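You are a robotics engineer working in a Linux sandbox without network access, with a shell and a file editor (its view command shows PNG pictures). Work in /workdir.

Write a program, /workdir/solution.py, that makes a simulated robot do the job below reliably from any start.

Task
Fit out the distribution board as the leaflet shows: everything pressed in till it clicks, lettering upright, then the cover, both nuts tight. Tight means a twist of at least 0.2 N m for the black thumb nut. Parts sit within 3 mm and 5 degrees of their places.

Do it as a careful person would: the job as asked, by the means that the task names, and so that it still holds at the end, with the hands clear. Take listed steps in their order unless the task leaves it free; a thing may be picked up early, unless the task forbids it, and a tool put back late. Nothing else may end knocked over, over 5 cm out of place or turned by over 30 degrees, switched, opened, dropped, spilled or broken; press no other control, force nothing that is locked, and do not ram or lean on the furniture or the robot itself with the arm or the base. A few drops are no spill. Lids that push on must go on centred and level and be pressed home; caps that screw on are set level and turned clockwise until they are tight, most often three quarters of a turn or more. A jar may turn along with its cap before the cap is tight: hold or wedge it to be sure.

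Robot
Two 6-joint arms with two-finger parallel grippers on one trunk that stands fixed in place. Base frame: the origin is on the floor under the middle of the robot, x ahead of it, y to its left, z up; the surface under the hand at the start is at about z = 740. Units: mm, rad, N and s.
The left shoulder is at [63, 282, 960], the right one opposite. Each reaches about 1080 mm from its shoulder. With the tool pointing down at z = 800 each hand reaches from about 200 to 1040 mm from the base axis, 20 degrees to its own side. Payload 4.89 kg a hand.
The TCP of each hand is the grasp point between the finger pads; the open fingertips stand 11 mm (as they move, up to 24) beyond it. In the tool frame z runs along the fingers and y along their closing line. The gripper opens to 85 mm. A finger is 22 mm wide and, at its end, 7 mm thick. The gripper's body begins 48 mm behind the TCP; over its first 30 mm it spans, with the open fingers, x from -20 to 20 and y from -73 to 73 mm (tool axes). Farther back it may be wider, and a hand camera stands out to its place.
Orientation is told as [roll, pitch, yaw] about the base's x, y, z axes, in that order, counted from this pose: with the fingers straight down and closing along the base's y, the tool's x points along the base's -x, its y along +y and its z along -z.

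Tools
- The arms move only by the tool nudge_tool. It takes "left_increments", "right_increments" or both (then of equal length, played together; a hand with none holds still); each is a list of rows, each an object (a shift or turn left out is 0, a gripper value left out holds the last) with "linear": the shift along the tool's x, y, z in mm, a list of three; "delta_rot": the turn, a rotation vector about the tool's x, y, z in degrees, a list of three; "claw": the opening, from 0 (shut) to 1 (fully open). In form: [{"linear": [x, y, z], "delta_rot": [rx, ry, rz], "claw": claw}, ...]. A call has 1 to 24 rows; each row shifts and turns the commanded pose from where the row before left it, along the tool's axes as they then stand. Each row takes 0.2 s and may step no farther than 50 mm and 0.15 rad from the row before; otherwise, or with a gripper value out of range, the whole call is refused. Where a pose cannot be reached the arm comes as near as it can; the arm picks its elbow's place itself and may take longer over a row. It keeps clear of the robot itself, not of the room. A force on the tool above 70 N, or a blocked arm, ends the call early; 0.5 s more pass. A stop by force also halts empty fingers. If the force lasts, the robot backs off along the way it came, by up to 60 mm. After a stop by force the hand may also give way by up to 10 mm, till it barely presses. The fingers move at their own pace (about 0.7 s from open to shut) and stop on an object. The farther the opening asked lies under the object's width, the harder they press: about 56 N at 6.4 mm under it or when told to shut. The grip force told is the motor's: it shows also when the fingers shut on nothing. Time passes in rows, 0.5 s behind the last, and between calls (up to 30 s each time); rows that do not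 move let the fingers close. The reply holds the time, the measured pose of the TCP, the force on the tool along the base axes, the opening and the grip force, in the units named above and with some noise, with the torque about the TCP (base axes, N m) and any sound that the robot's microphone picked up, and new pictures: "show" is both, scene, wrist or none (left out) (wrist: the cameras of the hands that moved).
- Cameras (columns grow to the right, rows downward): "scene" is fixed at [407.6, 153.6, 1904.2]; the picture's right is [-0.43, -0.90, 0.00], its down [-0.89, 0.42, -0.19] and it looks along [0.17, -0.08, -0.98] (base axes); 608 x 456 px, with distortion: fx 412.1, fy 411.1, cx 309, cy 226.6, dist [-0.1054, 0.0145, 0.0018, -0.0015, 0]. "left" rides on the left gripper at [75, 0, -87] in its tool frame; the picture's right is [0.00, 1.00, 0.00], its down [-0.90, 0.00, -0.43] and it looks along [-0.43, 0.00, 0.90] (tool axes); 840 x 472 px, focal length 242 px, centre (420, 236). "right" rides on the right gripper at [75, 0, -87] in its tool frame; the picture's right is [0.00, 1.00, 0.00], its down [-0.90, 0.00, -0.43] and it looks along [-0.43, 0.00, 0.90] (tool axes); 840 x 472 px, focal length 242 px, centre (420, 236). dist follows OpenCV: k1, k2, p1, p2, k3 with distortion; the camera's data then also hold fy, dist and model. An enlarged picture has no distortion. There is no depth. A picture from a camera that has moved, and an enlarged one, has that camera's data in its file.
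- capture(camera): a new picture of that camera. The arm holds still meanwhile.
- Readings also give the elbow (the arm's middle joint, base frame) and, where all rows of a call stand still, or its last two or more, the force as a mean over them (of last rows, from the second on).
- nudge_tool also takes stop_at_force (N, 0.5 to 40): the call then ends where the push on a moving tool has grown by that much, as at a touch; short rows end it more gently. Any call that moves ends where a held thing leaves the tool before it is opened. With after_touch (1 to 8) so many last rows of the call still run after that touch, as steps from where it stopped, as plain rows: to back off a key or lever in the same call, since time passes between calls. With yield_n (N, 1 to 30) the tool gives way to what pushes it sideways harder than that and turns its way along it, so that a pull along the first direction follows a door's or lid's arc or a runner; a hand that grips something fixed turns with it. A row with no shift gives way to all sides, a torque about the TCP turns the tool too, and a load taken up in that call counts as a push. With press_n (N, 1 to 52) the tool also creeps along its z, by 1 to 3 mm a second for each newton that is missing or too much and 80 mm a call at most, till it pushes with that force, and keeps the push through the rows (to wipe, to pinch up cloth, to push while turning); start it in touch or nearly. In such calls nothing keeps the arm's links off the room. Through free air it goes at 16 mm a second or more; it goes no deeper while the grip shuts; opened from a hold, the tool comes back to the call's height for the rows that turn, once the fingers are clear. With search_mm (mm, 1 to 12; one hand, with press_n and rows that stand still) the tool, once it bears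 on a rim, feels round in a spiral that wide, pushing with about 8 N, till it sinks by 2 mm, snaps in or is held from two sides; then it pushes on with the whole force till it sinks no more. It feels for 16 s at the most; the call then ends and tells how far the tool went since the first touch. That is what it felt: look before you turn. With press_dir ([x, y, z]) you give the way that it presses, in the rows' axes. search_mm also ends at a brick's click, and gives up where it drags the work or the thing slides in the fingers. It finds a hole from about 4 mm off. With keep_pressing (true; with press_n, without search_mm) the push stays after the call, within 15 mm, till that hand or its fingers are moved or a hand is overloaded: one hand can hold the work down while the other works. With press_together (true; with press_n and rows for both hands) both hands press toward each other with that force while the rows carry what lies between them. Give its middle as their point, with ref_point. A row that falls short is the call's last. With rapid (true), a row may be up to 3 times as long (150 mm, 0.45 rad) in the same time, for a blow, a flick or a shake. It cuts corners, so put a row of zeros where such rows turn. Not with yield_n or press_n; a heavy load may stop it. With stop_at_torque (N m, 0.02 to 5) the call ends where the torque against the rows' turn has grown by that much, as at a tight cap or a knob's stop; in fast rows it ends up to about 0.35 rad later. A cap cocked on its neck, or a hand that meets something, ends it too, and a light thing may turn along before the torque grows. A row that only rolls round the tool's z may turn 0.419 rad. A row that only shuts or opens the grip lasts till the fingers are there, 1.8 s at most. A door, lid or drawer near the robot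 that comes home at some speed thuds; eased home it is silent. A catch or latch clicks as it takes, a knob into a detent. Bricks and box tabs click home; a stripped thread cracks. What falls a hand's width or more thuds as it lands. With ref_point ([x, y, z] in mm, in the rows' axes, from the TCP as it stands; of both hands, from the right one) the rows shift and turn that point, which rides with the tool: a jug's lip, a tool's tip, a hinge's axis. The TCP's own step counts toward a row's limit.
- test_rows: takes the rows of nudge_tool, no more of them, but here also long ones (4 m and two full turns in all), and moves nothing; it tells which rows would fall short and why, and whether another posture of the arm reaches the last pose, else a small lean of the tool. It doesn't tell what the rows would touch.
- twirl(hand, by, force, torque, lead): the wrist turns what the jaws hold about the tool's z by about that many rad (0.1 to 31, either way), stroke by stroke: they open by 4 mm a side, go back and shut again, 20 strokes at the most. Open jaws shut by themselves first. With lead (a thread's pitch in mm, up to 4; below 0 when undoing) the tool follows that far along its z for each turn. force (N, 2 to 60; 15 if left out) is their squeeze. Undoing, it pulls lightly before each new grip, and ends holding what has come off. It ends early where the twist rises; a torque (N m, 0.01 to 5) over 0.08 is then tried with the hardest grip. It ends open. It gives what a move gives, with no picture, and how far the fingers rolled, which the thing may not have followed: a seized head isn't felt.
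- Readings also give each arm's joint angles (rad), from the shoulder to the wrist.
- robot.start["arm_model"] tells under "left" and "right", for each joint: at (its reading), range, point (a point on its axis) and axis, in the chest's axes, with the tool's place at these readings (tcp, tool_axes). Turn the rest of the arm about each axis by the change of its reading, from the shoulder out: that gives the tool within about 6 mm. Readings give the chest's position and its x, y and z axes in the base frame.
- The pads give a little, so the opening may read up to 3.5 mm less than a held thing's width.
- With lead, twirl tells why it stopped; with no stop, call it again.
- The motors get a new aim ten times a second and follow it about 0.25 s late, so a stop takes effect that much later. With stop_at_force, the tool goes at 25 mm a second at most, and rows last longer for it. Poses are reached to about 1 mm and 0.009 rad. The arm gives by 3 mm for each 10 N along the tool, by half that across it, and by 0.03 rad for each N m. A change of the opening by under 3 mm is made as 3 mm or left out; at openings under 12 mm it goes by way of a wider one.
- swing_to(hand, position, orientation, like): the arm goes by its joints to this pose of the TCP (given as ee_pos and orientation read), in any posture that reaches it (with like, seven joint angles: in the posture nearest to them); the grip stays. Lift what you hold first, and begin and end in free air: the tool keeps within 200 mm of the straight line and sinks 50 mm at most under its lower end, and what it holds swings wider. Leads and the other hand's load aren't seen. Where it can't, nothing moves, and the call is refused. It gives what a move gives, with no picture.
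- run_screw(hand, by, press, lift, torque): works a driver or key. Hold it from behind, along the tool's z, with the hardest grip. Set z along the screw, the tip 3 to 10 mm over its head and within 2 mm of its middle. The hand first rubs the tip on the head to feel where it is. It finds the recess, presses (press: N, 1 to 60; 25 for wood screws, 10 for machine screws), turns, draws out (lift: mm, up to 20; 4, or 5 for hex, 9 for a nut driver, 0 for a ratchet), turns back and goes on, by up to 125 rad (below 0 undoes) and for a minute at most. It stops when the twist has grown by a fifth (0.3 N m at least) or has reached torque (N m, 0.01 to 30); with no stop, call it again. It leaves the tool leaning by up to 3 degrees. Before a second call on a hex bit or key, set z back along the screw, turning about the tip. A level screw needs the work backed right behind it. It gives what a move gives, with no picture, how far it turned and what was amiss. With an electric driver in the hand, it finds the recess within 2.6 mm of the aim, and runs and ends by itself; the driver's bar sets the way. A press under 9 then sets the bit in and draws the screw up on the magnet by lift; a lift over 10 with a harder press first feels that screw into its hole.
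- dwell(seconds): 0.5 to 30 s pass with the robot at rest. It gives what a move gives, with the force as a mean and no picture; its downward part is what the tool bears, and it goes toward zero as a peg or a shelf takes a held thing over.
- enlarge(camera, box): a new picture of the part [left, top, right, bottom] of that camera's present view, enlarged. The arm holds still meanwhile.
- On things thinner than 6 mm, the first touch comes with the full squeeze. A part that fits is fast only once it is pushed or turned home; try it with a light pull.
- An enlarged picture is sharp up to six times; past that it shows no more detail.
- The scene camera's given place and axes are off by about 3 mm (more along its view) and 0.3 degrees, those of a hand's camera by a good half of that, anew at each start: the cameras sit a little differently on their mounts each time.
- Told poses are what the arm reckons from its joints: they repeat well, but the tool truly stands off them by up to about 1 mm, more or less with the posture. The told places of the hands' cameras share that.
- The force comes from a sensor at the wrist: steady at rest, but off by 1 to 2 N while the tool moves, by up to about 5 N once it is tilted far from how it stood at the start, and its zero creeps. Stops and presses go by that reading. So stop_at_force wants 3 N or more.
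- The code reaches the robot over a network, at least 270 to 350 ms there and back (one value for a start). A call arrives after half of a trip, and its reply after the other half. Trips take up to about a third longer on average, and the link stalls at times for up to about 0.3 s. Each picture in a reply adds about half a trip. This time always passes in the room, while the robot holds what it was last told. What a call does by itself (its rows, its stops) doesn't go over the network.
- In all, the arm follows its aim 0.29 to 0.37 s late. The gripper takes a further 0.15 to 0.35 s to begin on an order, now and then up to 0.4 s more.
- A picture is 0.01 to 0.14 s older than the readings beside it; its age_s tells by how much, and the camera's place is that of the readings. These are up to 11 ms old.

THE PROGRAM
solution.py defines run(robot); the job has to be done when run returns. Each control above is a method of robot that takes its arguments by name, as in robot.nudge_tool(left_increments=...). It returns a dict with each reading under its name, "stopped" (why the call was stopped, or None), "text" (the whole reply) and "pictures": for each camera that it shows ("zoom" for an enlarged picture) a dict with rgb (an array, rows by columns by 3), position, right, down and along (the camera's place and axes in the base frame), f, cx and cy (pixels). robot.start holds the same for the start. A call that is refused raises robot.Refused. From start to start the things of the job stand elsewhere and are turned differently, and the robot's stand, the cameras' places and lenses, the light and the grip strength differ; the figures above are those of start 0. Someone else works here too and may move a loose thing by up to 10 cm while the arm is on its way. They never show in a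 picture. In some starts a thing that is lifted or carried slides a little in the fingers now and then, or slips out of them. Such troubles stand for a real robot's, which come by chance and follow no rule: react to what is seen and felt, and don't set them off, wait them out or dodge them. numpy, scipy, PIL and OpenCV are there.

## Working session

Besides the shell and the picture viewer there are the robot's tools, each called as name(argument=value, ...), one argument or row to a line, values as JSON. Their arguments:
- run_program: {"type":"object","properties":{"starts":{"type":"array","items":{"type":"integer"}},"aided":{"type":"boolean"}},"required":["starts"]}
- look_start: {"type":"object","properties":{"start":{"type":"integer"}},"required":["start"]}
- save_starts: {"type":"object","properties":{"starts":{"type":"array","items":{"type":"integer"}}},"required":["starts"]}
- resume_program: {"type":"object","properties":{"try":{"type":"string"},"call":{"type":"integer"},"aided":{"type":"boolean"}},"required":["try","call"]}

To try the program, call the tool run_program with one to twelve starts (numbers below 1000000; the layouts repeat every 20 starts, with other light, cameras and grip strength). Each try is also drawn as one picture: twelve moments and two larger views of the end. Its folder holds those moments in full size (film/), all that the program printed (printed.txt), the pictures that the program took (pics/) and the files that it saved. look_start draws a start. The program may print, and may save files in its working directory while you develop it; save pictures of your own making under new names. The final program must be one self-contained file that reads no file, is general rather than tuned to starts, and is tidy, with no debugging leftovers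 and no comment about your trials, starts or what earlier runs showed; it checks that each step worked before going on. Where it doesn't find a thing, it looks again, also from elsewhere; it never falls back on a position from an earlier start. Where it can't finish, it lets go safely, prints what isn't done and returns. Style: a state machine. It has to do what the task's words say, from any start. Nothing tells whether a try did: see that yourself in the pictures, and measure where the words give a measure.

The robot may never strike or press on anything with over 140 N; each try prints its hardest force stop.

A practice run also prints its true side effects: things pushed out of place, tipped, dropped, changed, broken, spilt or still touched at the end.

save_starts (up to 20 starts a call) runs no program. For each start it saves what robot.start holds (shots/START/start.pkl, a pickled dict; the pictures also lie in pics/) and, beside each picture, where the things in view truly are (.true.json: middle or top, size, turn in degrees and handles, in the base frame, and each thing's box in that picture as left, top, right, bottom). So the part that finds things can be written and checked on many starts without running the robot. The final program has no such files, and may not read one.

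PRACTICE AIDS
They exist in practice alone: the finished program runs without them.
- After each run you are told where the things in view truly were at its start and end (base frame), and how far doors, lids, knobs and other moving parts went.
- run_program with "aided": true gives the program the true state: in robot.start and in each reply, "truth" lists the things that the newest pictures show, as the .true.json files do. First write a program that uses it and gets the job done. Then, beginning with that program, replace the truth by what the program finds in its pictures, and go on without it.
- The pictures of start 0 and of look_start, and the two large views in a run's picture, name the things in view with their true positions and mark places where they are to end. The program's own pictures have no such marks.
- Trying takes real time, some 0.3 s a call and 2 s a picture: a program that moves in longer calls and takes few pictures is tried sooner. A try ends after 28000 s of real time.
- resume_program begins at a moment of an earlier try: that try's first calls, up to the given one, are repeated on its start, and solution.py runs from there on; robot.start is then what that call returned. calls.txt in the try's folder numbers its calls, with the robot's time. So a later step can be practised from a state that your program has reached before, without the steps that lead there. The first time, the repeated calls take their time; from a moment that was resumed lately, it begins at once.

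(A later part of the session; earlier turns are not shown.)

```bash
cd /workdir; cat src/35_find.py
```

```text
# ------------------------------------------------------------ finding things

# For each colour, measured against the mat's: the two ends of its run in (log red/green, log blue/green),
# the spread about that run, its log brightness on top and at a side, and what a match is worth.
PALETTE = {
    MAT: ((-0.03, -0.01), (0.06, 0.02), 0.04, (-0.9, 0.4), (-0.9, 0.4), 0.0),
    WHITE: ((0.25, 0.07), (0.27, 0.20), 0.06, (0.25, 2.0), (-0.45, 0.9), 1.4),
    GREY: ((0.26, 0.08), (0.28, 0.18), 0.06, (-0.3, 0.55), (-0.8, 0.15), 1.8),
    BLACK: ((0.2, 0.06), (0.31, 0.14), 0.07, (-4.0, 0.5), (-4.0, -0.35), 1.8),
    SLATE: ((0.23, 0.10), (0.14, 0.32), 0.06, (-0.9, 0.3), (-2.0, -0.2), 1.8),
    BLUE: ((0.08, 0.52), (-0.5, 0.85), 0.13, (-1.0, 0.8), (-2.0, 0.4), 3.5),
    GREEN: ((-0.2, -0.28), (-1.2, -0.75), 0.09, (-1.0, 0.7), (-2.0, 0.3), 3.5),
    RED: ((0.8, 0.1), (2.0, -0.1), 0.15, (-1.2, 0.7), (-2.0, 0.3), 3.5),
    YELLOW: ((0.33, -0.4), (0.55, -3.0), 0.11, (-0.8, 0.9), (-1.6, 0.5), 3.5),
    ORANGE: ((0.58, -0.15), (1.15, -1.3), 0.11, (-0.6, 0.8), (-1.6, 0.4), 3.5),
    METAL: ((0.28, 0.1), (0.5, -0.8), 0.15, (-3.0, 2.0), (-3.0, 2.0), 1.2),
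}
WORTH = np.array([PALETTE[colour][5] for colour in range(len(PALETTE))], np.float32)
TABLE = 740.0
TABLE_TOP = block(corners((0, 1600), 1200, (TABLE - 100, TABLE)))
FAR = 350.0
WORK_AREA = np.array([(250.0, -650.0), (1200.0, 650.0)])


def mat_colour(rgb):
    """The mean log colour of the mat, which stands in for a white balance."""
    logs = np.log(rgb[::4, ::4].reshape(-1, 3) + 4.0)
    red, blue = logs[:, 0] - logs[:, 1], logs[:, 2] - logs[:, 1]
    for spread, middle in ((0.17, (-0.3, -0.17)), (0.06, None)):
        middle = middle or (np.median(red[like]), np.median(blue[like]))
        like = (np.abs(red - middle[0]) < spread) & (np.abs(blue - middle[1]) < spread)
        if like.sum() < 30:
            return np.log((102, 134, 111))
    return np.median(logs[like], axis=0)


def colour_matches(rgb, mat):
    """How well each pixel matches each colour: an array of colour, side or top, row, column."""
    logs = np.log(rgb.astype(np.float32) + 4) - mat.astype(np.float32)
    chroma, bright = logs[..., ::2] - logs[..., 1:2], logs.mean(-1)
    grain = 0.02 * np.exp(-2 * bright.clip(-1.2, 1))
    matches = []
    for first, last, spread, top, side, _ in PALETTE.values():
        first, run = np.float32(first), np.float32(last) - np.float32(first)
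        along = np.clip((chroma - first) @ run / (run @ run), 0, 1)
        hue = np.exp(-0.5 * ((chroma - first - along[..., None] * run) ** 2).sum(-1) / (spread ** 2 + grain ** 2))
        matches.append([hue * np.clip(0.5 + np.minimum(bright - low, high - bright) / 0.3, 0, 1)
                        for low, high in (side, top)])
    return np.array(matches, np.float16)


class Evidence:
    """What a view says about things that are not yet known, at half its resolution."""

    def __init__(self, view, known=()):
        self.view = view
        half = cv2.resize(view.rgb, None, fx=0.5, fy=0.5, interpolation=cv2.INTER_AREA)
        self.height, self.width = half.shape[:2]
        self.matches = colour_matches(half, mat_colour(view.rgb)).reshape(2 * len(PALETTE), -1)
        self.explained = self.matches[MAT].astype(np.float32)
        self.depth = np.full((self.height, self.width), np.inf, np.float32)
        self.depth[[0, -1]] = self.depth[:, [0, -1]] = 0
        self.depth = self.depth.ravel()
        lens = np.array([[view.f, 0, view.middle[0] + 0.5], [0, view.f, view.middle[1] + 0.5], [0, 0, 2]]) / 2
        self.projection = lens @ inverse(view.camera)[:3]
        for shape, T in view.hidden + list(known):
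            self.add(shape, T)

    def add(self, shape, T):
        """Takes note of a known thing: it explains the pixels it covers, and hides what lies behind."""
        outer = self.view.project(carry(T, shape.points)) / 2
        low, high = np.maximum(outer.min(0), 0).astype(int), np.minimum(outer.max(0) + 2, (self.width, self.height))
        columns, rows = (a.ravel() for a in np.meshgrid(*map(np.arange, low, high.astype(int))))
        rays = self.view.rays(np.column_stack([columns, rows]) * 2 + 0.5)
        reach, colour, normal = shape.cast(T, self.view.eye, rays)
        depth, index = reach * (rays @ self.view.camera[:3, 2]), rows * self.width + columns
        front = depth < self.depth[index]
        self.depth[index[front]] = depth[front]
        self.explained[index[front]] = self.matches[2 * colour[front] + (normal[front, 2] > 0.7), index[front]]

    def lookup(self, poses, points):
        """For each pose and point: its pixel, its depth, and whether nothing known hides it."""
        points = np.vstack([points.T, np.ones(len(points))]).astype(np.float32)
        u, v, depth = (self.projection @ poses).astype(np.float32).swapaxes(0, 1) @ points
        depth = np.maximum(depth, 1)
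        index = (np.clip(v / depth, 0, self.height - 1).astype(np.int32) * self.width
                 + np.clip(u / depth, 0, self.width - 1).astype(np.int32))
        return index, depth, (depth < self.depth.take(index) + 2) & (depth > 20)

    def at(self, points):
        """The pixels of these points of the room, and whether nothing known hides them."""
        index, _, shown = self.lookup(np.eye(4)[None], points)
        return index[0], shown[0]

    def weigh(self, faces, poses):
        """For each pose of these face points: the sum of the odds for it, and the area in view."""
        points, normals, colours, areas = faces
        index, depth, shown = self.lookup(poses, points)
        eye = ((self.view.eye - poses[:, :3, 3])[:, None] @ poses[:, :3, :3])[:, 0]
        facing = ((eye @ normals.T - (points * normals).sum(1)) * areas).astype(np.float32)
        weight = np.maximum(facing, 0) * shown * FAR ** 2 / (depth * depth * depth)
        layers = 2 * colours + (poses[:, 2, :3] @ normals.T > 0.7)
        match, explained = self.matches.take(index + layers * len(self.depth)).astype(np.float32), self.explained.take(index)
        odds = WORTH[colours] * match * (1 - explained) - (1 - match) * (0.7 + 1.5 * explained)
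        return (odds * weight).sum(1), weight.sum(1)


def weigh(faces, poses, evidence):
    """For each pose: the odds for it and its area in view, summed over the views."""
    return np.hstack([sum((np.array(e.weigh(faces, some)) for e in evidence), np.zeros((2, len(some))))
                      for some in batches(np.reshape(poses, (-1, 4, 4)), 100000 // len(faces[0]))])


def in_sight(evidence, shape, T):
    return [e for e in evidence if e.at(carry(T, shape.faces[0]))[1].mean() > 0.15]


def spun(T, pivot, places, yaws):
    """T turned about the upright through pivot by each yaw, with the pivot brought to each place."""
    turns = np.array([pose(R=turn(Z, yaw)) @ shifted(T, -pivot) for yaw in yaws])
    poses = np.repeat(turns[None], len(places), axis=0)
    poses[..., :3, 3] += places[:, None]
    return poses.reshape(-1, 4, 4)


def climb(shape, T, evidence, step):
    """Shifts and turns a pose on the table to where the colours match best."""
    moves = np.array(list(itertools.product((0, -1, 1), (0, -1, 1), (0,))))
    for _ in range(14):
        pivot, yaw = carry(T, shape.centre), np.degrees(1.3 * step / shape.radius)
        poses = spun(T, pivot, pivot + step * moves, (0, -yaw, yaw))
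        odds = weigh(shape.faces, poses, evidence)[0]
        T = poses[odds.argmax()]
        step /= 2 if odds.argmax() == 0 else 1
        if step < 0.6:
            break
    return odds.max(), T


def grid(area, step, z):
    return np.array(np.meshgrid(*map(np.arange, *area, (step, step)), z)).reshape(3, -1).T


def mat_outline(evidence):
    """The corners of the rectangle that the mat covers."""
    points = grid(WORK_AREA, 5, TABLE)
    mat = np.zeros(len(points))
    for e in evidence:
        index, shown = e.at(points)
        mat = np.maximum(mat, e.matches[MAT, index] * shown)
    mat = cv2.morphologyEx(np.uint8(mat > 0.5).reshape(len(np.unique(points[:, 1])), -1), cv2.MORPH_OPEN, np.ones((4, 4)))
    _, labels, stats, _ = cv2.connectedComponentsWithStats(mat)
    inside = points[np.isin(labels, 1 + np.nonzero(stats[1:, cv2.CC_STAT_AREA] > 400)[0]).ravel(), :2]
    return np.array([inside.min(0) + 20, inside.max(0) - 20]) if len(inside) else WORK_AREA


def likely_places(shape, rest, evidence, taken, area, floor):
    """A telling point on top of a thing that stands in this way, and the places where its colour shows."""
    points, normals, colours, areas = shape.faces
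    rise = normals @ rest[2, :3]
    on_top = rise > min(0.7, 0.9 * rise.max())
    colour = np.bincount(colours[on_top], (WORTH[colours] * areas)[on_top]).argmax()
    tell = np.nonzero(on_top & (colours == colour))[0]
    heights = points[tell] @ rest[2, :3]
    anchor = tell[(np.linalg.norm(points[tell] - points[tell].mean(0), axis=1) + 2 * heights).argmin()]
    pivot = carry(rest, points[anchor])
    places = grid(area, np.clip(shape.radius / 12, 2.5, 14), floor + pivot[2])
    best, empty = np.zeros(len(places)), np.zeros(len(places))
    for e in evidence:
        index, shown = e.at(places)
        best = np.maximum(best, e.matches[2 * colour + (rise[anchor] > 0.7), index] * (1 - e.explained[index]) * shown)
        empty = np.maximum(empty, e.matches[MAT, index] * shown)
    places = places[(best > 0.4) & (empty < 0.6)]
    plumb = block([(0, 0, 1 - pivot[2]), (0, 0, 0)])
    return pivot, places[plumb.at(spun(np.eye(4), 0 * Z, places, [0])).gaps(taken, 1) > 0]


def some_faces(shape, count, chance):
    """A few of the face points, drawn by their area and this chance, that stand for them all."""
    points, normals, colours, areas = shape.faces
    ladder = np.cumsum(areas * chance)
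    few = np.searchsorted(ladder, (np.arange(count) + 0.5) / count * ladder[-1])
    return points[few], normals[few], colours[few], ladder[-1] / count / chance[few]


def core_of(shape):
    return block(shape.centre + 0.7 * (shape.points - shape.centre))


def resting_guesses(shape, rest, evidence, taken, area, floor):
    """The likeliest poses of a thing that stands in this way within the area, with their odds."""
    pivot, places = likely_places(shape, rest, evidence, taken, area, floor)
    if not len(places):
        return []
    chance = np.clip(shape.faces[1] @ rest[2, :3] + 0.5, 0, 1)
    by_place = spun(rest, pivot, places, np.arange(0, 360, 12)).reshape(len(places), -1, 4, 4)
    for count, yaws in ((24, 4), (150, 1)):
        faces, poses = some_faces(shape, count, chance), by_place.reshape(-1, 4, 4)
        odds = np.zeros(len(poses))
        for e in evidence:
            seen = e.at(poses[:, :3] @ [*shape.centre, 1])[1] | (shape.radius > 100)
            if seen.any():
                odds[seen] += weigh(faces, poses[seen], [e])[0]
        good = np.nonzero(odds > 0)[0]
        good = good[np.argsort(-odds[good])[:4000]]
        odds[good[core_of(shape).at(poses[good]).gaps(taken, 1) < 0]] = 0
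        odds = odds.reshape(len(by_place), -1)
        rows = np.argsort(-odds.max(1))[:400, None]
        by_place, odds = by_place[rows, np.argsort(-odds[rows[:, 0]])[:, :yaws]], odds[rows[:, 0]].max(1)
    found, least, centres = [], max(0, 0.3 * odds.max()), by_place[:, 0, :3] @ [*shape.centre, 1]
    while len(found) < 4 and odds.max() > least:
        T = by_place[odds.argmax(), 0]
        odds[np.linalg.norm(centres - carry(T, shape.centre), axis=1) < max(0.6 * shape.radius, 22)] = 0
        found.append(climb(shape, T, in_sight(evidence, shape, T), np.clip(shape.radius / 24, 1.2, 7)))
    return found


def placed(point, turns, places):
    """Poses with these rotations that bring a point of the shape to these places."""
    poses = np.tile(np.eye(4), (len(turns), 1, 1))
    poses[:, :3, :3], poses[:, :3, 3] = turns, places - (turns @ np.reshape(point, (-1, 3, 1)))[..., 0]
    return poses


def tumbled_guesses(shape, evidence, taken, area):
    """The likeliest poses of a thing that may lean or lie on others: a swarm of trials, thinned as it climbs."""
    points, _, colours, areas = shape.faces
    draw, spots = np.random.default_rng(0), grid(area, 5, np.arange(TABLE + 3, TABLE + 125, 5))
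    signs = np.zeros((len(PALETTE), len(spots)), np.float32)
    for e in evidence:
        index, shown = e.at(spots)
        for colour in set(colours):
            match = e.matches[2 * colour:2 * colour + 2, index].max(0)
            signs[colour] += shown * (match * (1 - e.explained[index]) - e.matches[MAT, index])
    shares = np.bincount(colours, areas * WORTH[colours] ** 2, len(PALETTE))
    swarm = [np.eye(4)[None]]
    for colour in set(colours):
        count, chance = int(40000 * shares[colour] / shares.sum()) + 1, np.maximum(signs[colour], 1e-3, dtype=float) ** 4
        swarm.append(placed(draw.choice(points[colours == colour], count), Rotation.random(count, draw).as_matrix(),
                            draw.choice(spots, count, p=chance / chance.sum())))

    def plausible(poses):
        gaps = core_of(shape).at(poses).gaps(taken, 60)
        return (gaps > -4) & (gaps < 8 + 0.25 * shape.radius)

    poses = np.vstack(swarm)
    odds = weigh(some_faces(shape, 60, WORTH[colours]), poses, evidence)[0]
    best = np.argsort(-odds)[:5000]
    poses, odds = poses[best], odds[best] * plausible(poses[best])
    for kept, detail, degrees in ((800, 90, 14), (300, 160, 9), (90, 400, 5), (30, 600, 2.5)):
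        poses, faces = poses[np.argsort(-odds)[:kept]], some_faces(shape, detail, WORTH[colours])
        for _ in range(5):
            steps = draw.normal(0, np.radians(degrees), (len(poses), 10, 6)) * draw.random((len(poses), 10, 1))
            steps[:, 0] = 0
            trials, steps = np.repeat(poses, 10, axis=0), steps.reshape(-1, 6)
            trials = placed(shape.centre, Rotation.from_rotvec(steps[:, 3:]).as_matrix() @ trials[:, :3, :3],
                            trials[:, :3] @ [*shape.centre, 1] + 0.5 * shape.radius * steps[:, :3])
            odds = weigh(faces, trials, evidence)[0].reshape(-1, 10)
            poses, odds = trials[10 * np.arange(len(poses)) + odds.argmax(1)], odds.max(1)
        odds *= plausible(poses)
    found = []
    for i in np.argsort(-odds):
        if odds[i] > 0 and all(max(apart(poses[i], T)) > 10 for T in found):
            found.append(poses[i])
    return found


RESTING, TUMBLED = slack((5, 5, 1), (0.4, 0.4, 5)), slack(5, 6)


def best_variant(kind, T, evidence):
    """Of the poses with the same outline, the one whose colours match best."""
    variants = kind.variants(T)
    return variants[np.argmax([weigh(kind.shape.faces, V, evidence)[0, 0] for V in variants])]


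def refit(kind, T, *how):
    """The best fit from T and from the guises that are easily taken for it."""
    return max((fit(kind.shape, V, *how) for V in kind.variants(T, kind.guises)), key=Fit.support)


def blocks_of(things):
    return sum((shape.blocks.at(T) for shape, T in things), Blocks())


def bounds_of(things):
    return sum((block(shape.points).at(T) for shape, T in things), Blocks())


def settle(kind, T, evidence, known, prior):
    """Fits a rough pose to the edges in all views, and judges it in each view by itself."""
    views = [e.view for e in in_sight(evidence, kind.shape, T)]
    windows = (16, 8, 4, 2) if kind.shape.radius > 100 else (3.5, 2) if prior is RESTING else (5, 3.5, 2, 1.2)
    T = best_variant(kind, refit(kind, T, views, prior, windows, known).T, evidence)
    singles = [fit(kind.shape, T, [view], slack(1.2, 0.3), (2,), known) for view in views]
    count = sum(single.count for single in singles)
    return Fit(T, sum(single.quality * single.count for single in singles) / max(count, 1), count)


def offers_for(kind, evidence, known, refused, area, anyhow):
    """Fitted poses that a thing may have: at rest on the table, or, if it may lie anyhow, elsewhere too."""
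    def resting(taken, area, floor):
        rough = [guess for rest in kind.rests[:6 if anyhow else 3]
                 for guess in resting_guesses(kind.shape, rest, evidence, taken, area, floor)]
        rough.sort(key=lambda guess: -guess[0])
        return [settle(kind, T, evidence, known, RESTING) for odds, T in rough[:6] if odds > 0.3 * rough[0][0]]

    offers = resting(bounds_of(known + refused), area, TABLE)
    if anyhow and kind.grips and not refused and all(offer.quality < 0.75 for offer in offers):
        tumbled = tumbled_guesses(kind.shape, evidence, TABLE_TOP + blocks_of(known), area)[:8]
        offers += [settle(kind, T, evidence, known, TUMBLED) for T in tumbled]
        for centre in (carry(T, kind.shape.centre) for T in tumbled[:1]):
            floor = centre[2] - min(shape.cast(T, centre, -Z[None])[0][0] for shape, T in known)
            offers += resting(Blocks(), centre[:2] + [[-40], [40]], floor) if floor > TABLE else []
    return offers


def search(kinds, evidence, known, area, anyhow=False, least=0.45):
    """Looks for things of these kinds, the plainest first. Returns (kind, pose) for those that it finds."""
    kinds, known, found, patience = list(kinds), list(known), [], 3
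    refused = {kind: [] for kind in kinds}
    while kinds and patience:
        offers = [(kind, offer) for kind in dict.fromkeys(kinds)
                  for offer in offers_for(kind, evidence, known, refused[kind], area, anyhow)]
        count, left = len(found), offers
        while left := [(kind, offer) for kind, offer in left if kind in kinds and offer.quality > least]:
            odds, seen = np.array([weigh(kind.shape.faces, offer.T, evidence)[:, 0] for kind, offer in left]).T
            best = np.argmax(odds * [offer.quality ** 2 for _, offer in left])
            kind, offer = left.pop(best)
            if odds[best] > 0.3 * seen[best] and kind.shape.blocks.at(offer.T).gaps(blocks_of(known)).min() > -3:
                kinds.remove(kind)
                found.append((kind, offer.T))
                known.append((kind.shape, offer.T))
                for e in evidence:
                    e.add(kind.shape, offer.T)
        if len(found) == count:
            patience = patience - 1 if offers else 0
            for kind, offer in offers:
                refused[kind].append((kind.shape, offer.T))
    return found


def mark_shows(view, kind, T, known):
    """Whether the kind's mark shows where it should at the pose T; None if that spot can't be seen."""
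    point, normal, colour = kind.mark
    point, normal = carry(T, point), T[:3, :3] @ normal
    pixels = view.project(point + np.vstack([0 * Z, 0.8 * np.eye(3), -0.8 * np.eye(3)]))
    if (unit(view.eye - point) @ normal < 0.3 or not view.holds(pixels, 3).all()
            or view.cast(view.hidden + known, pixels)[0].min() < np.linalg.norm(view.eye - point)):
        return None
    matches = colour_matches(view.sample(pixels, 0.8), mat_colour(view.rgb))
    return bool(np.median(matches[colour].max(0)) > 0.25)
```

```bash
cd /workdir; cat src/25_parts.py; cat src/55_leaflet.py
```

```text
# --------------------------------------------------------------------- parts
# A part's frame, as it sits in the board: x along the rail, y to the back, z up from its underside.

def module_body(half, top):
    """A rail module's white body: two feet, the rail's groove between them, and a yellow tab in front."""
    solids = [box(half, 41, (5, top), WHITE), end_patch(5.1, -41, (1, 4.65), YELLOW)]
    foot = np.array(corners(half - 1.5, (19.2, 41), [0]) + corners(half, (17.7, 41), (1.5, 5)))
    for s in (-1, 1):
        solids.append(Solid(foot * (1, s, 1), WHITE))
        solids += [end_patch((x - 4.6, x + 4.6), s * 41, (16, 28), BLACK) for x in ((0,) if half < 10 else (-9, 9))]
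    return solids


def switch_shape(half, colour, toggle, screws, slots):
    return Shape(module_body(half, 44)
                 + [box(half, 22.45, (43, 66), colour, 0.9), box(half - 3, (-16, -8), (65, 73), toggle, 0.9),
                    patch(half - 1.5, (7.55, 18.7), 66, WHITE)]
                 + [spot(x, y, 44, 4.25, GREY) for x, y in screws]
                 + [patch((x - 3.6, x + 3.6), (-34, -30), 44, BLACK) for x in slots])


def base_shape():
    prong = np.array(corners(8.8, (22.6, 41), (22, 42.7)) + corners(8.8, (23.9, 41), [44]))
    return Shape(module_body(8.8, 22) + [Solid(prong * (1, s, 1), WHITE) for s in (-1, 1)]
                 + [spot(0, y, 44, 4.25, GREY) for y in (-32, 32)])


def cartridge_shape():
    return Shape([box(8.6, 22.45, (0, 44), ORANGE), patch(7.1, (7.35, 16.35), 44, WHITE),
                  patch(4, (-12, -4), 44, GREEN)])


def bar_shape(colour):
    solids = [Solid(corners(34, 7, [0]) + corners(35, 8, (1, 18)), colour), box(32.7, 4.05, (18, 26), METAL)]
    for x in (-27.15, -9.05, 9.05, 27.15):
        solids.append(drum(x, 0, (26, 27.7), 2.85, METAL, 10))
        solids += [printed([(a, s * 4.05, b) for a, b, _ in ring(x, 21.5, 0, 2.27, 10)], s * Y, BLACK) for s in (-1, 1)]
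    return Shape(solids)


def busbar_shape():
    return Shape([box(43.1, 8.05, (8.85, 20), BLACK), box(18.1, (-26, -8), (0, 20), BLACK),
                  patch(40.1, 1.55, 20, METAL)]
                 + [box((x - 2.6, x + 2.6), 1, (0, 8.85), METAL) for x in range(-36, 37, 18)])


def walls(x, y, z, thickness, centre=(0, 0)):
    low, high = np.array(centre) - (x, y), np.array(centre) + (x, y)
    return [box(*ranges, z, WHITE) for ranges in (
        ((low[0], high[0]), (low[1], low[1] + thickness)), ((low[0], high[0]), (high[1] - thickness, high[1])),
        ((low[0], low[0] + thickness), (low[1], high[1])), ((high[0] - thickness, high[0]), (low[1], high[1])))]


STUDS = ((-97, -66), (97, -66))


def cover_shape():
    lid = [box(x, y, (44.5, 47), WHITE) for x, y in (
        (115, (23.25, 93)), (115, (-93, -23.25)), ((-115, -81.6), 93), ((81.6, 115), 93))]
    return Shape(walls(115, 93, (0, 47), 2.5) + lid + [spot(x, y, 47, 4, BLACK) for x, y in STUDS]
                 + [box(29.7, (36.2, 49.8), (45, 65), GREY, 1.5), patch(39.9, (63, 80.8), 47, YELLOW)])


def nut_shape():
    """A ribbed drum on a collar, with a brass ring at each end."""
    ribs = np.array(corners(13, 0.55, (4.15, 15.55)) + corners(11.8, 2, (4.15, 15.55)))
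    solids = [drum(0, 0, (4.15, 16), 11.95, BLACK, 24), drum(0, 0, (0, 4.15), 9.15, BLACK)]
    solids += [Solid(ribs @ turn(Z, a), BLACK) for a in range(15, 180, 30)]
    for z, normal in ((0, -Z), (16, Z)):
        solids += [printed(ring(0, 0, z, 4.77), normal, METAL), printed(ring(0, 0, z, 3.23) + 0.05 * normal, normal, BLACK)]
    return Shape(solids)


def board_shape():
    solids = [box(133, 109, (0, 8), SLATE), box(115, 93, (8, 12), WHITE), patch(55, (-108, -97.8), 8, WHITE)]
    solids += walls(115, 93, (8, 28), 3.5) + walls(111.3, 89.7, (27, 31), 2.3)
    for s, colour, (x, y) in zip((-1, 1), (BLUE, GREEN), STUDS):
        solids += [box(sorted((s * 81.5, s * 89)), 20, (12, 36), BLACK),
                   box(81.5, sorted((s * 12.5, s * 17.5)), (18.5, 19.5), METAL),
                   patch((s * 45 - 9.9, s * 45 + 9.9), (45.2, 55), 12, colour),
                   drum(x, y, (12, 72.5), 8.1, WHITE), drum(x, y, (72.5, 85.5), 3, METAL)]
        solids += walls(38.55, 11.6, (12, 18), 2.25, (s * 45, 68))
    return Shape(solids)


SHEET = pose((0, -96, 5), turn(X, 60))


def leaflet_shape():
    stand = [(x, y, z) for x in (-204, 204) for y, z in ((-88, 0), (96, 0), (52, 243))]
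    shape = Shape([Solid(carry(SHEET, corners(210, (0, 297), (-1, 0))), WHITE), Solid(stand, WHITE)])
    shape.blocks = (block(carry(SHEET, corners(210, (0, 297), (-25, 0))), SHEET[:3, :3])
                    + block(corners(204, (-40, 96), (0, 100))) + block(corners(204, (10, 80), (100, 190))))
    return shape


def grip(closing, x, y, z):
    """The stretch of a part that may lie between the pads: a box whose y axis is the closing line."""
    return block(corners(x, y, z), aligning(Y, closing))


@dataclass(eq=False)
class Kind:
    """A kind of thing. It is fitted by one of its first `fitting_grips` grips.

    twins are turns about the shape's centre that leave its outline about the same, and mark is the point,
    normal and colour of a print that tells them apart. guises are turns that only its edges tell apart,
    and alike are turns that leave it just the same."""
    name: str
    shape: Shape
    grips: tuple = ()
    twins: tuple = ()
    mark: tuple = None
    guises: tuple = ()
    alike: tuple = ()
    fitting_grips: int = 1
    tumbles: bool = True

    @cached_property
    def weight_centre(self):
        blocks = self.shape.blocks
        return np.average(blocks.poses[:, :3, 3], axis=0, weights=blocks.halves.prod(1))

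    @cached_property
    def rests(self):
        """The poses in which it stands on a level top at z = 0: upright first, then the steadiest."""
        points, rests = self.shape.points, []
        for plane in Solid(points, NOTHING).planes if self.tumbles else ():
            R = aligning(plane[:3], -Z)
            turned, centre = points @ R.T, R @ self.weight_centre
            low = turned[:, 2].min()
            rim = ConvexHull(turned[turned[:, 2] < low + 0.3, :2]).equations
            steadiness = -(rim[:, :2] @ centre[:2] + rim[:, 2]).max() / (centre[2] - low)
            if steadiness > 0.12 and plane[2] > -0.99:
                rests.append((steadiness, pose(-low * Z, R)))
        kept = [np.eye(4)]
        for _, rest in sorted(rests, key=lambda r: -r[0]):
            if all(angle(rest[2, :3], other[2, :3]) > 10 for other in kept):
                kept.append(rest)
        return kept

    def variants(self, T, turns=None):
        centre = self.shape.centre
        return [T] + [T @ pose(centre - R @ centre, R) for R in (self.twins if turns is None else turns)]

    def rest_near(self, T):
        """The rest that is nearest to the way in which it lies at T."""
        return max(self.rests, key=lambda rest: rest[2, :3] @ T[2, :3])


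HALF_TURN = (turn(Z, 180),)
SQUARE = tuple(turn(X, a) @ turn(Z, b) for a in (0, 90, 180, 270) for b in (0, 180))[1:]
ROUND = tuple(turn(Z, a) for a in range(30, 360, 30))
TERMINALS = [(-9, 32), (9, 32), (-9, -32), (9, -32)]
ENDS = ((-41, -22.6), (22.6, 41))


def bar_kind(name, colour):
    grips = (grip(X, 35, 8, (1, 18)), grip(Y, 20, 8, (1, 18)), grip(Z, 30, 4, (0, 26)))
    return Kind(name, bar_shape(colour), grips, alike=HALF_TURN)


def switch_kind(name, half, *looks):
    grips = (grip(Y, half, 22.45, (44, 66)), grip(X, half, 22.45, (18, 62)), *(grip(Z, half, y, (0, 44)) for y in ENDS))
    return Kind(name, switch_shape(half, *looks), grips, HALF_TURN)


BOARD = Kind("board", board_shape(), twins=HALF_TURN, tumbles=False)
LEAFLET = Kind("leaflet", leaflet_shape(), tumbles=False)
CARTON = Kind("carton", Shape([box(55, 35, (0, 48), WHITE)]), tumbles=False)
NEUTRAL_BAR = bar_kind("neutral bar", BLUE)
EARTH_BAR = bar_kind("earth bar", GREEN)
MAIN_SWITCH = switch_kind("main switch", 17.8, BLACK, RED, TERMINALS, [])
TRIP = switch_kind("earth leakage trip", 17.8, GREY, BLACK, TERMINALS[:3], [9])
BREAKERS = {colour: switch_kind(f"{name} breaker", 8.8, colour, BLACK, [(0, 32)], [0])
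            for name, colour in (("green", GREEN), ("red", RED), ("blue", BLUE), ("yellow", YELLOW))}
SURGE_BASE = Kind("surge base", base_shape(),
                  (grip(X, 8.8, 17, (7, 22)), *(grip(Y, 8.8, y, (22, 43)) for y in ENDS), grip(Z, 8.8, 17, (5, 22))),
                  HALF_TURN, ((0, -41, 2.8), -Y, YELLOW))
CARTRIDGE = Kind("surge cartridge", cartridge_shape(), tuple(grip(way, 8.6, 22.45, (0, 44)) for way in (Y, X, Z)),
                 SQUARE, ((0, -8, 44), Z, GREEN))
BUSBAR = Kind("comb busbar", busbar_shape(), (grip(X, 18.1, (-26, -8), (0, 20)), grip(Y, 18.1, (-26, 8.05), (9, 20))))
COVER = Kind("cover", cover_shape(), (grip(Y, 12, (36.2, 49.8), (47, 63.5)),), HALF_TURN, tumbles=False)
NUT = Kind("thumb nut", nut_shape(), tuple(grip(Y, 7, 12.7, (4, 16)).at(pose(R=turn(Z, a))) for a in range(0, 180, 30)),
           guises=tuple(turn(X, a) @ turn(Z, b) for a in (0, 180) for b in (0, 10, -10))[1:], alike=ROUND, fitting_grips=6)

# ----------------------------------------------------------------- the steps

@dataclass(eq=False)
class Step:
    """One part to fit: its seat in the board's frame, the point of it on which fingertips can push it home,
    and how far above its seat it may begin to bear."""
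    kind: Kind
    seat: np.ndarray
    push_at: tuple = None
    bears: float = 3.0


RAIL = 14.5
BREAKER_SLOTS = (18, 36, 54, 72)
PLAN_PANEL = corners((55, 146), (8, 82), [0])
PLAN_STRIPS = np.array([(x, 45.7, 0) for x in (105.9, 111.6, 117.3, 123.0)])
PLAN_PAPER = np.array([(x, 21.0, 0) for x in range(82, 120, 3)])
INKS = {GREEN: (-1, 1.4, -0.4), RED: (1.4, -0.8, -0.6), BLUE: (-0.9, -0.3, 1.2), YELLOW: (0.8, 0.6, -1.4)}


def read_breaker_order(view, sheet):
    """The breakers' colours from left to right in the leaflet's plan view, or None if they don't show plainly."""
    def colours(points):
        return np.log(view.sample(view.project(carry(sheet, points)), 1.5) + 8)

    paper, readings = np.median(colours(PLAN_PAPER), axis=0), []
    for shift, order in itertools.product(np.arange(-2, 2.1, 0.5), itertools.permutations(INKS)):
        inks = np.mean([colours(PLAN_STRIPS + (shift, up, 0)) for up in (-1, 0, 1)], axis=0) - paper
        inks -= inks.mean(1, keepdims=True)
        likeness = (unit(inks) * unit([INKS[colour] for colour in order])).sum(1)
        readings.append(((likeness * np.minimum(1, np.linalg.norm(inks, axis=1) / 0.25)).min(), order))
    score, order = max(readings)
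    return order if score > 0.5 else None


def leaflet_steps(breaker_order):
    nose = (0, 6, 66)
    return [Step(NEUTRAL_BAR, pose((-45, 68, 13)), (0, 0, 26)),
            Step(EARTH_BAR, pose((45, 68, 13)), (0, 0, 26)),
            Step(SURGE_BASE, pose((-36, 0, RAIL)), (0, 0, 22)),
            Step(MAIN_SWITCH, pose((-63, 0, RAIL)), nose),
            Step(CARTRIDGE, pose((-36, 0, RAIL + 22)), (3, 0, 44), 15.5),
            Step(TRIP, pose((-9, 0, RAIL)), nose),
            *(Step(BREAKERS[colour], pose((x, 0, RAIL)), nose) for colour, x in zip(breaker_order, BREAKER_SLOTS)),
            Step(BUSBAR, pose((36, -33.75, 49.5)), (0, -1.5, 20)),
            Step(COVER, pose((0, 0, 28))),
            *(Step(NUT, pose((x, y, 75)), bears=8.3) for x, y in STUDS)]
```

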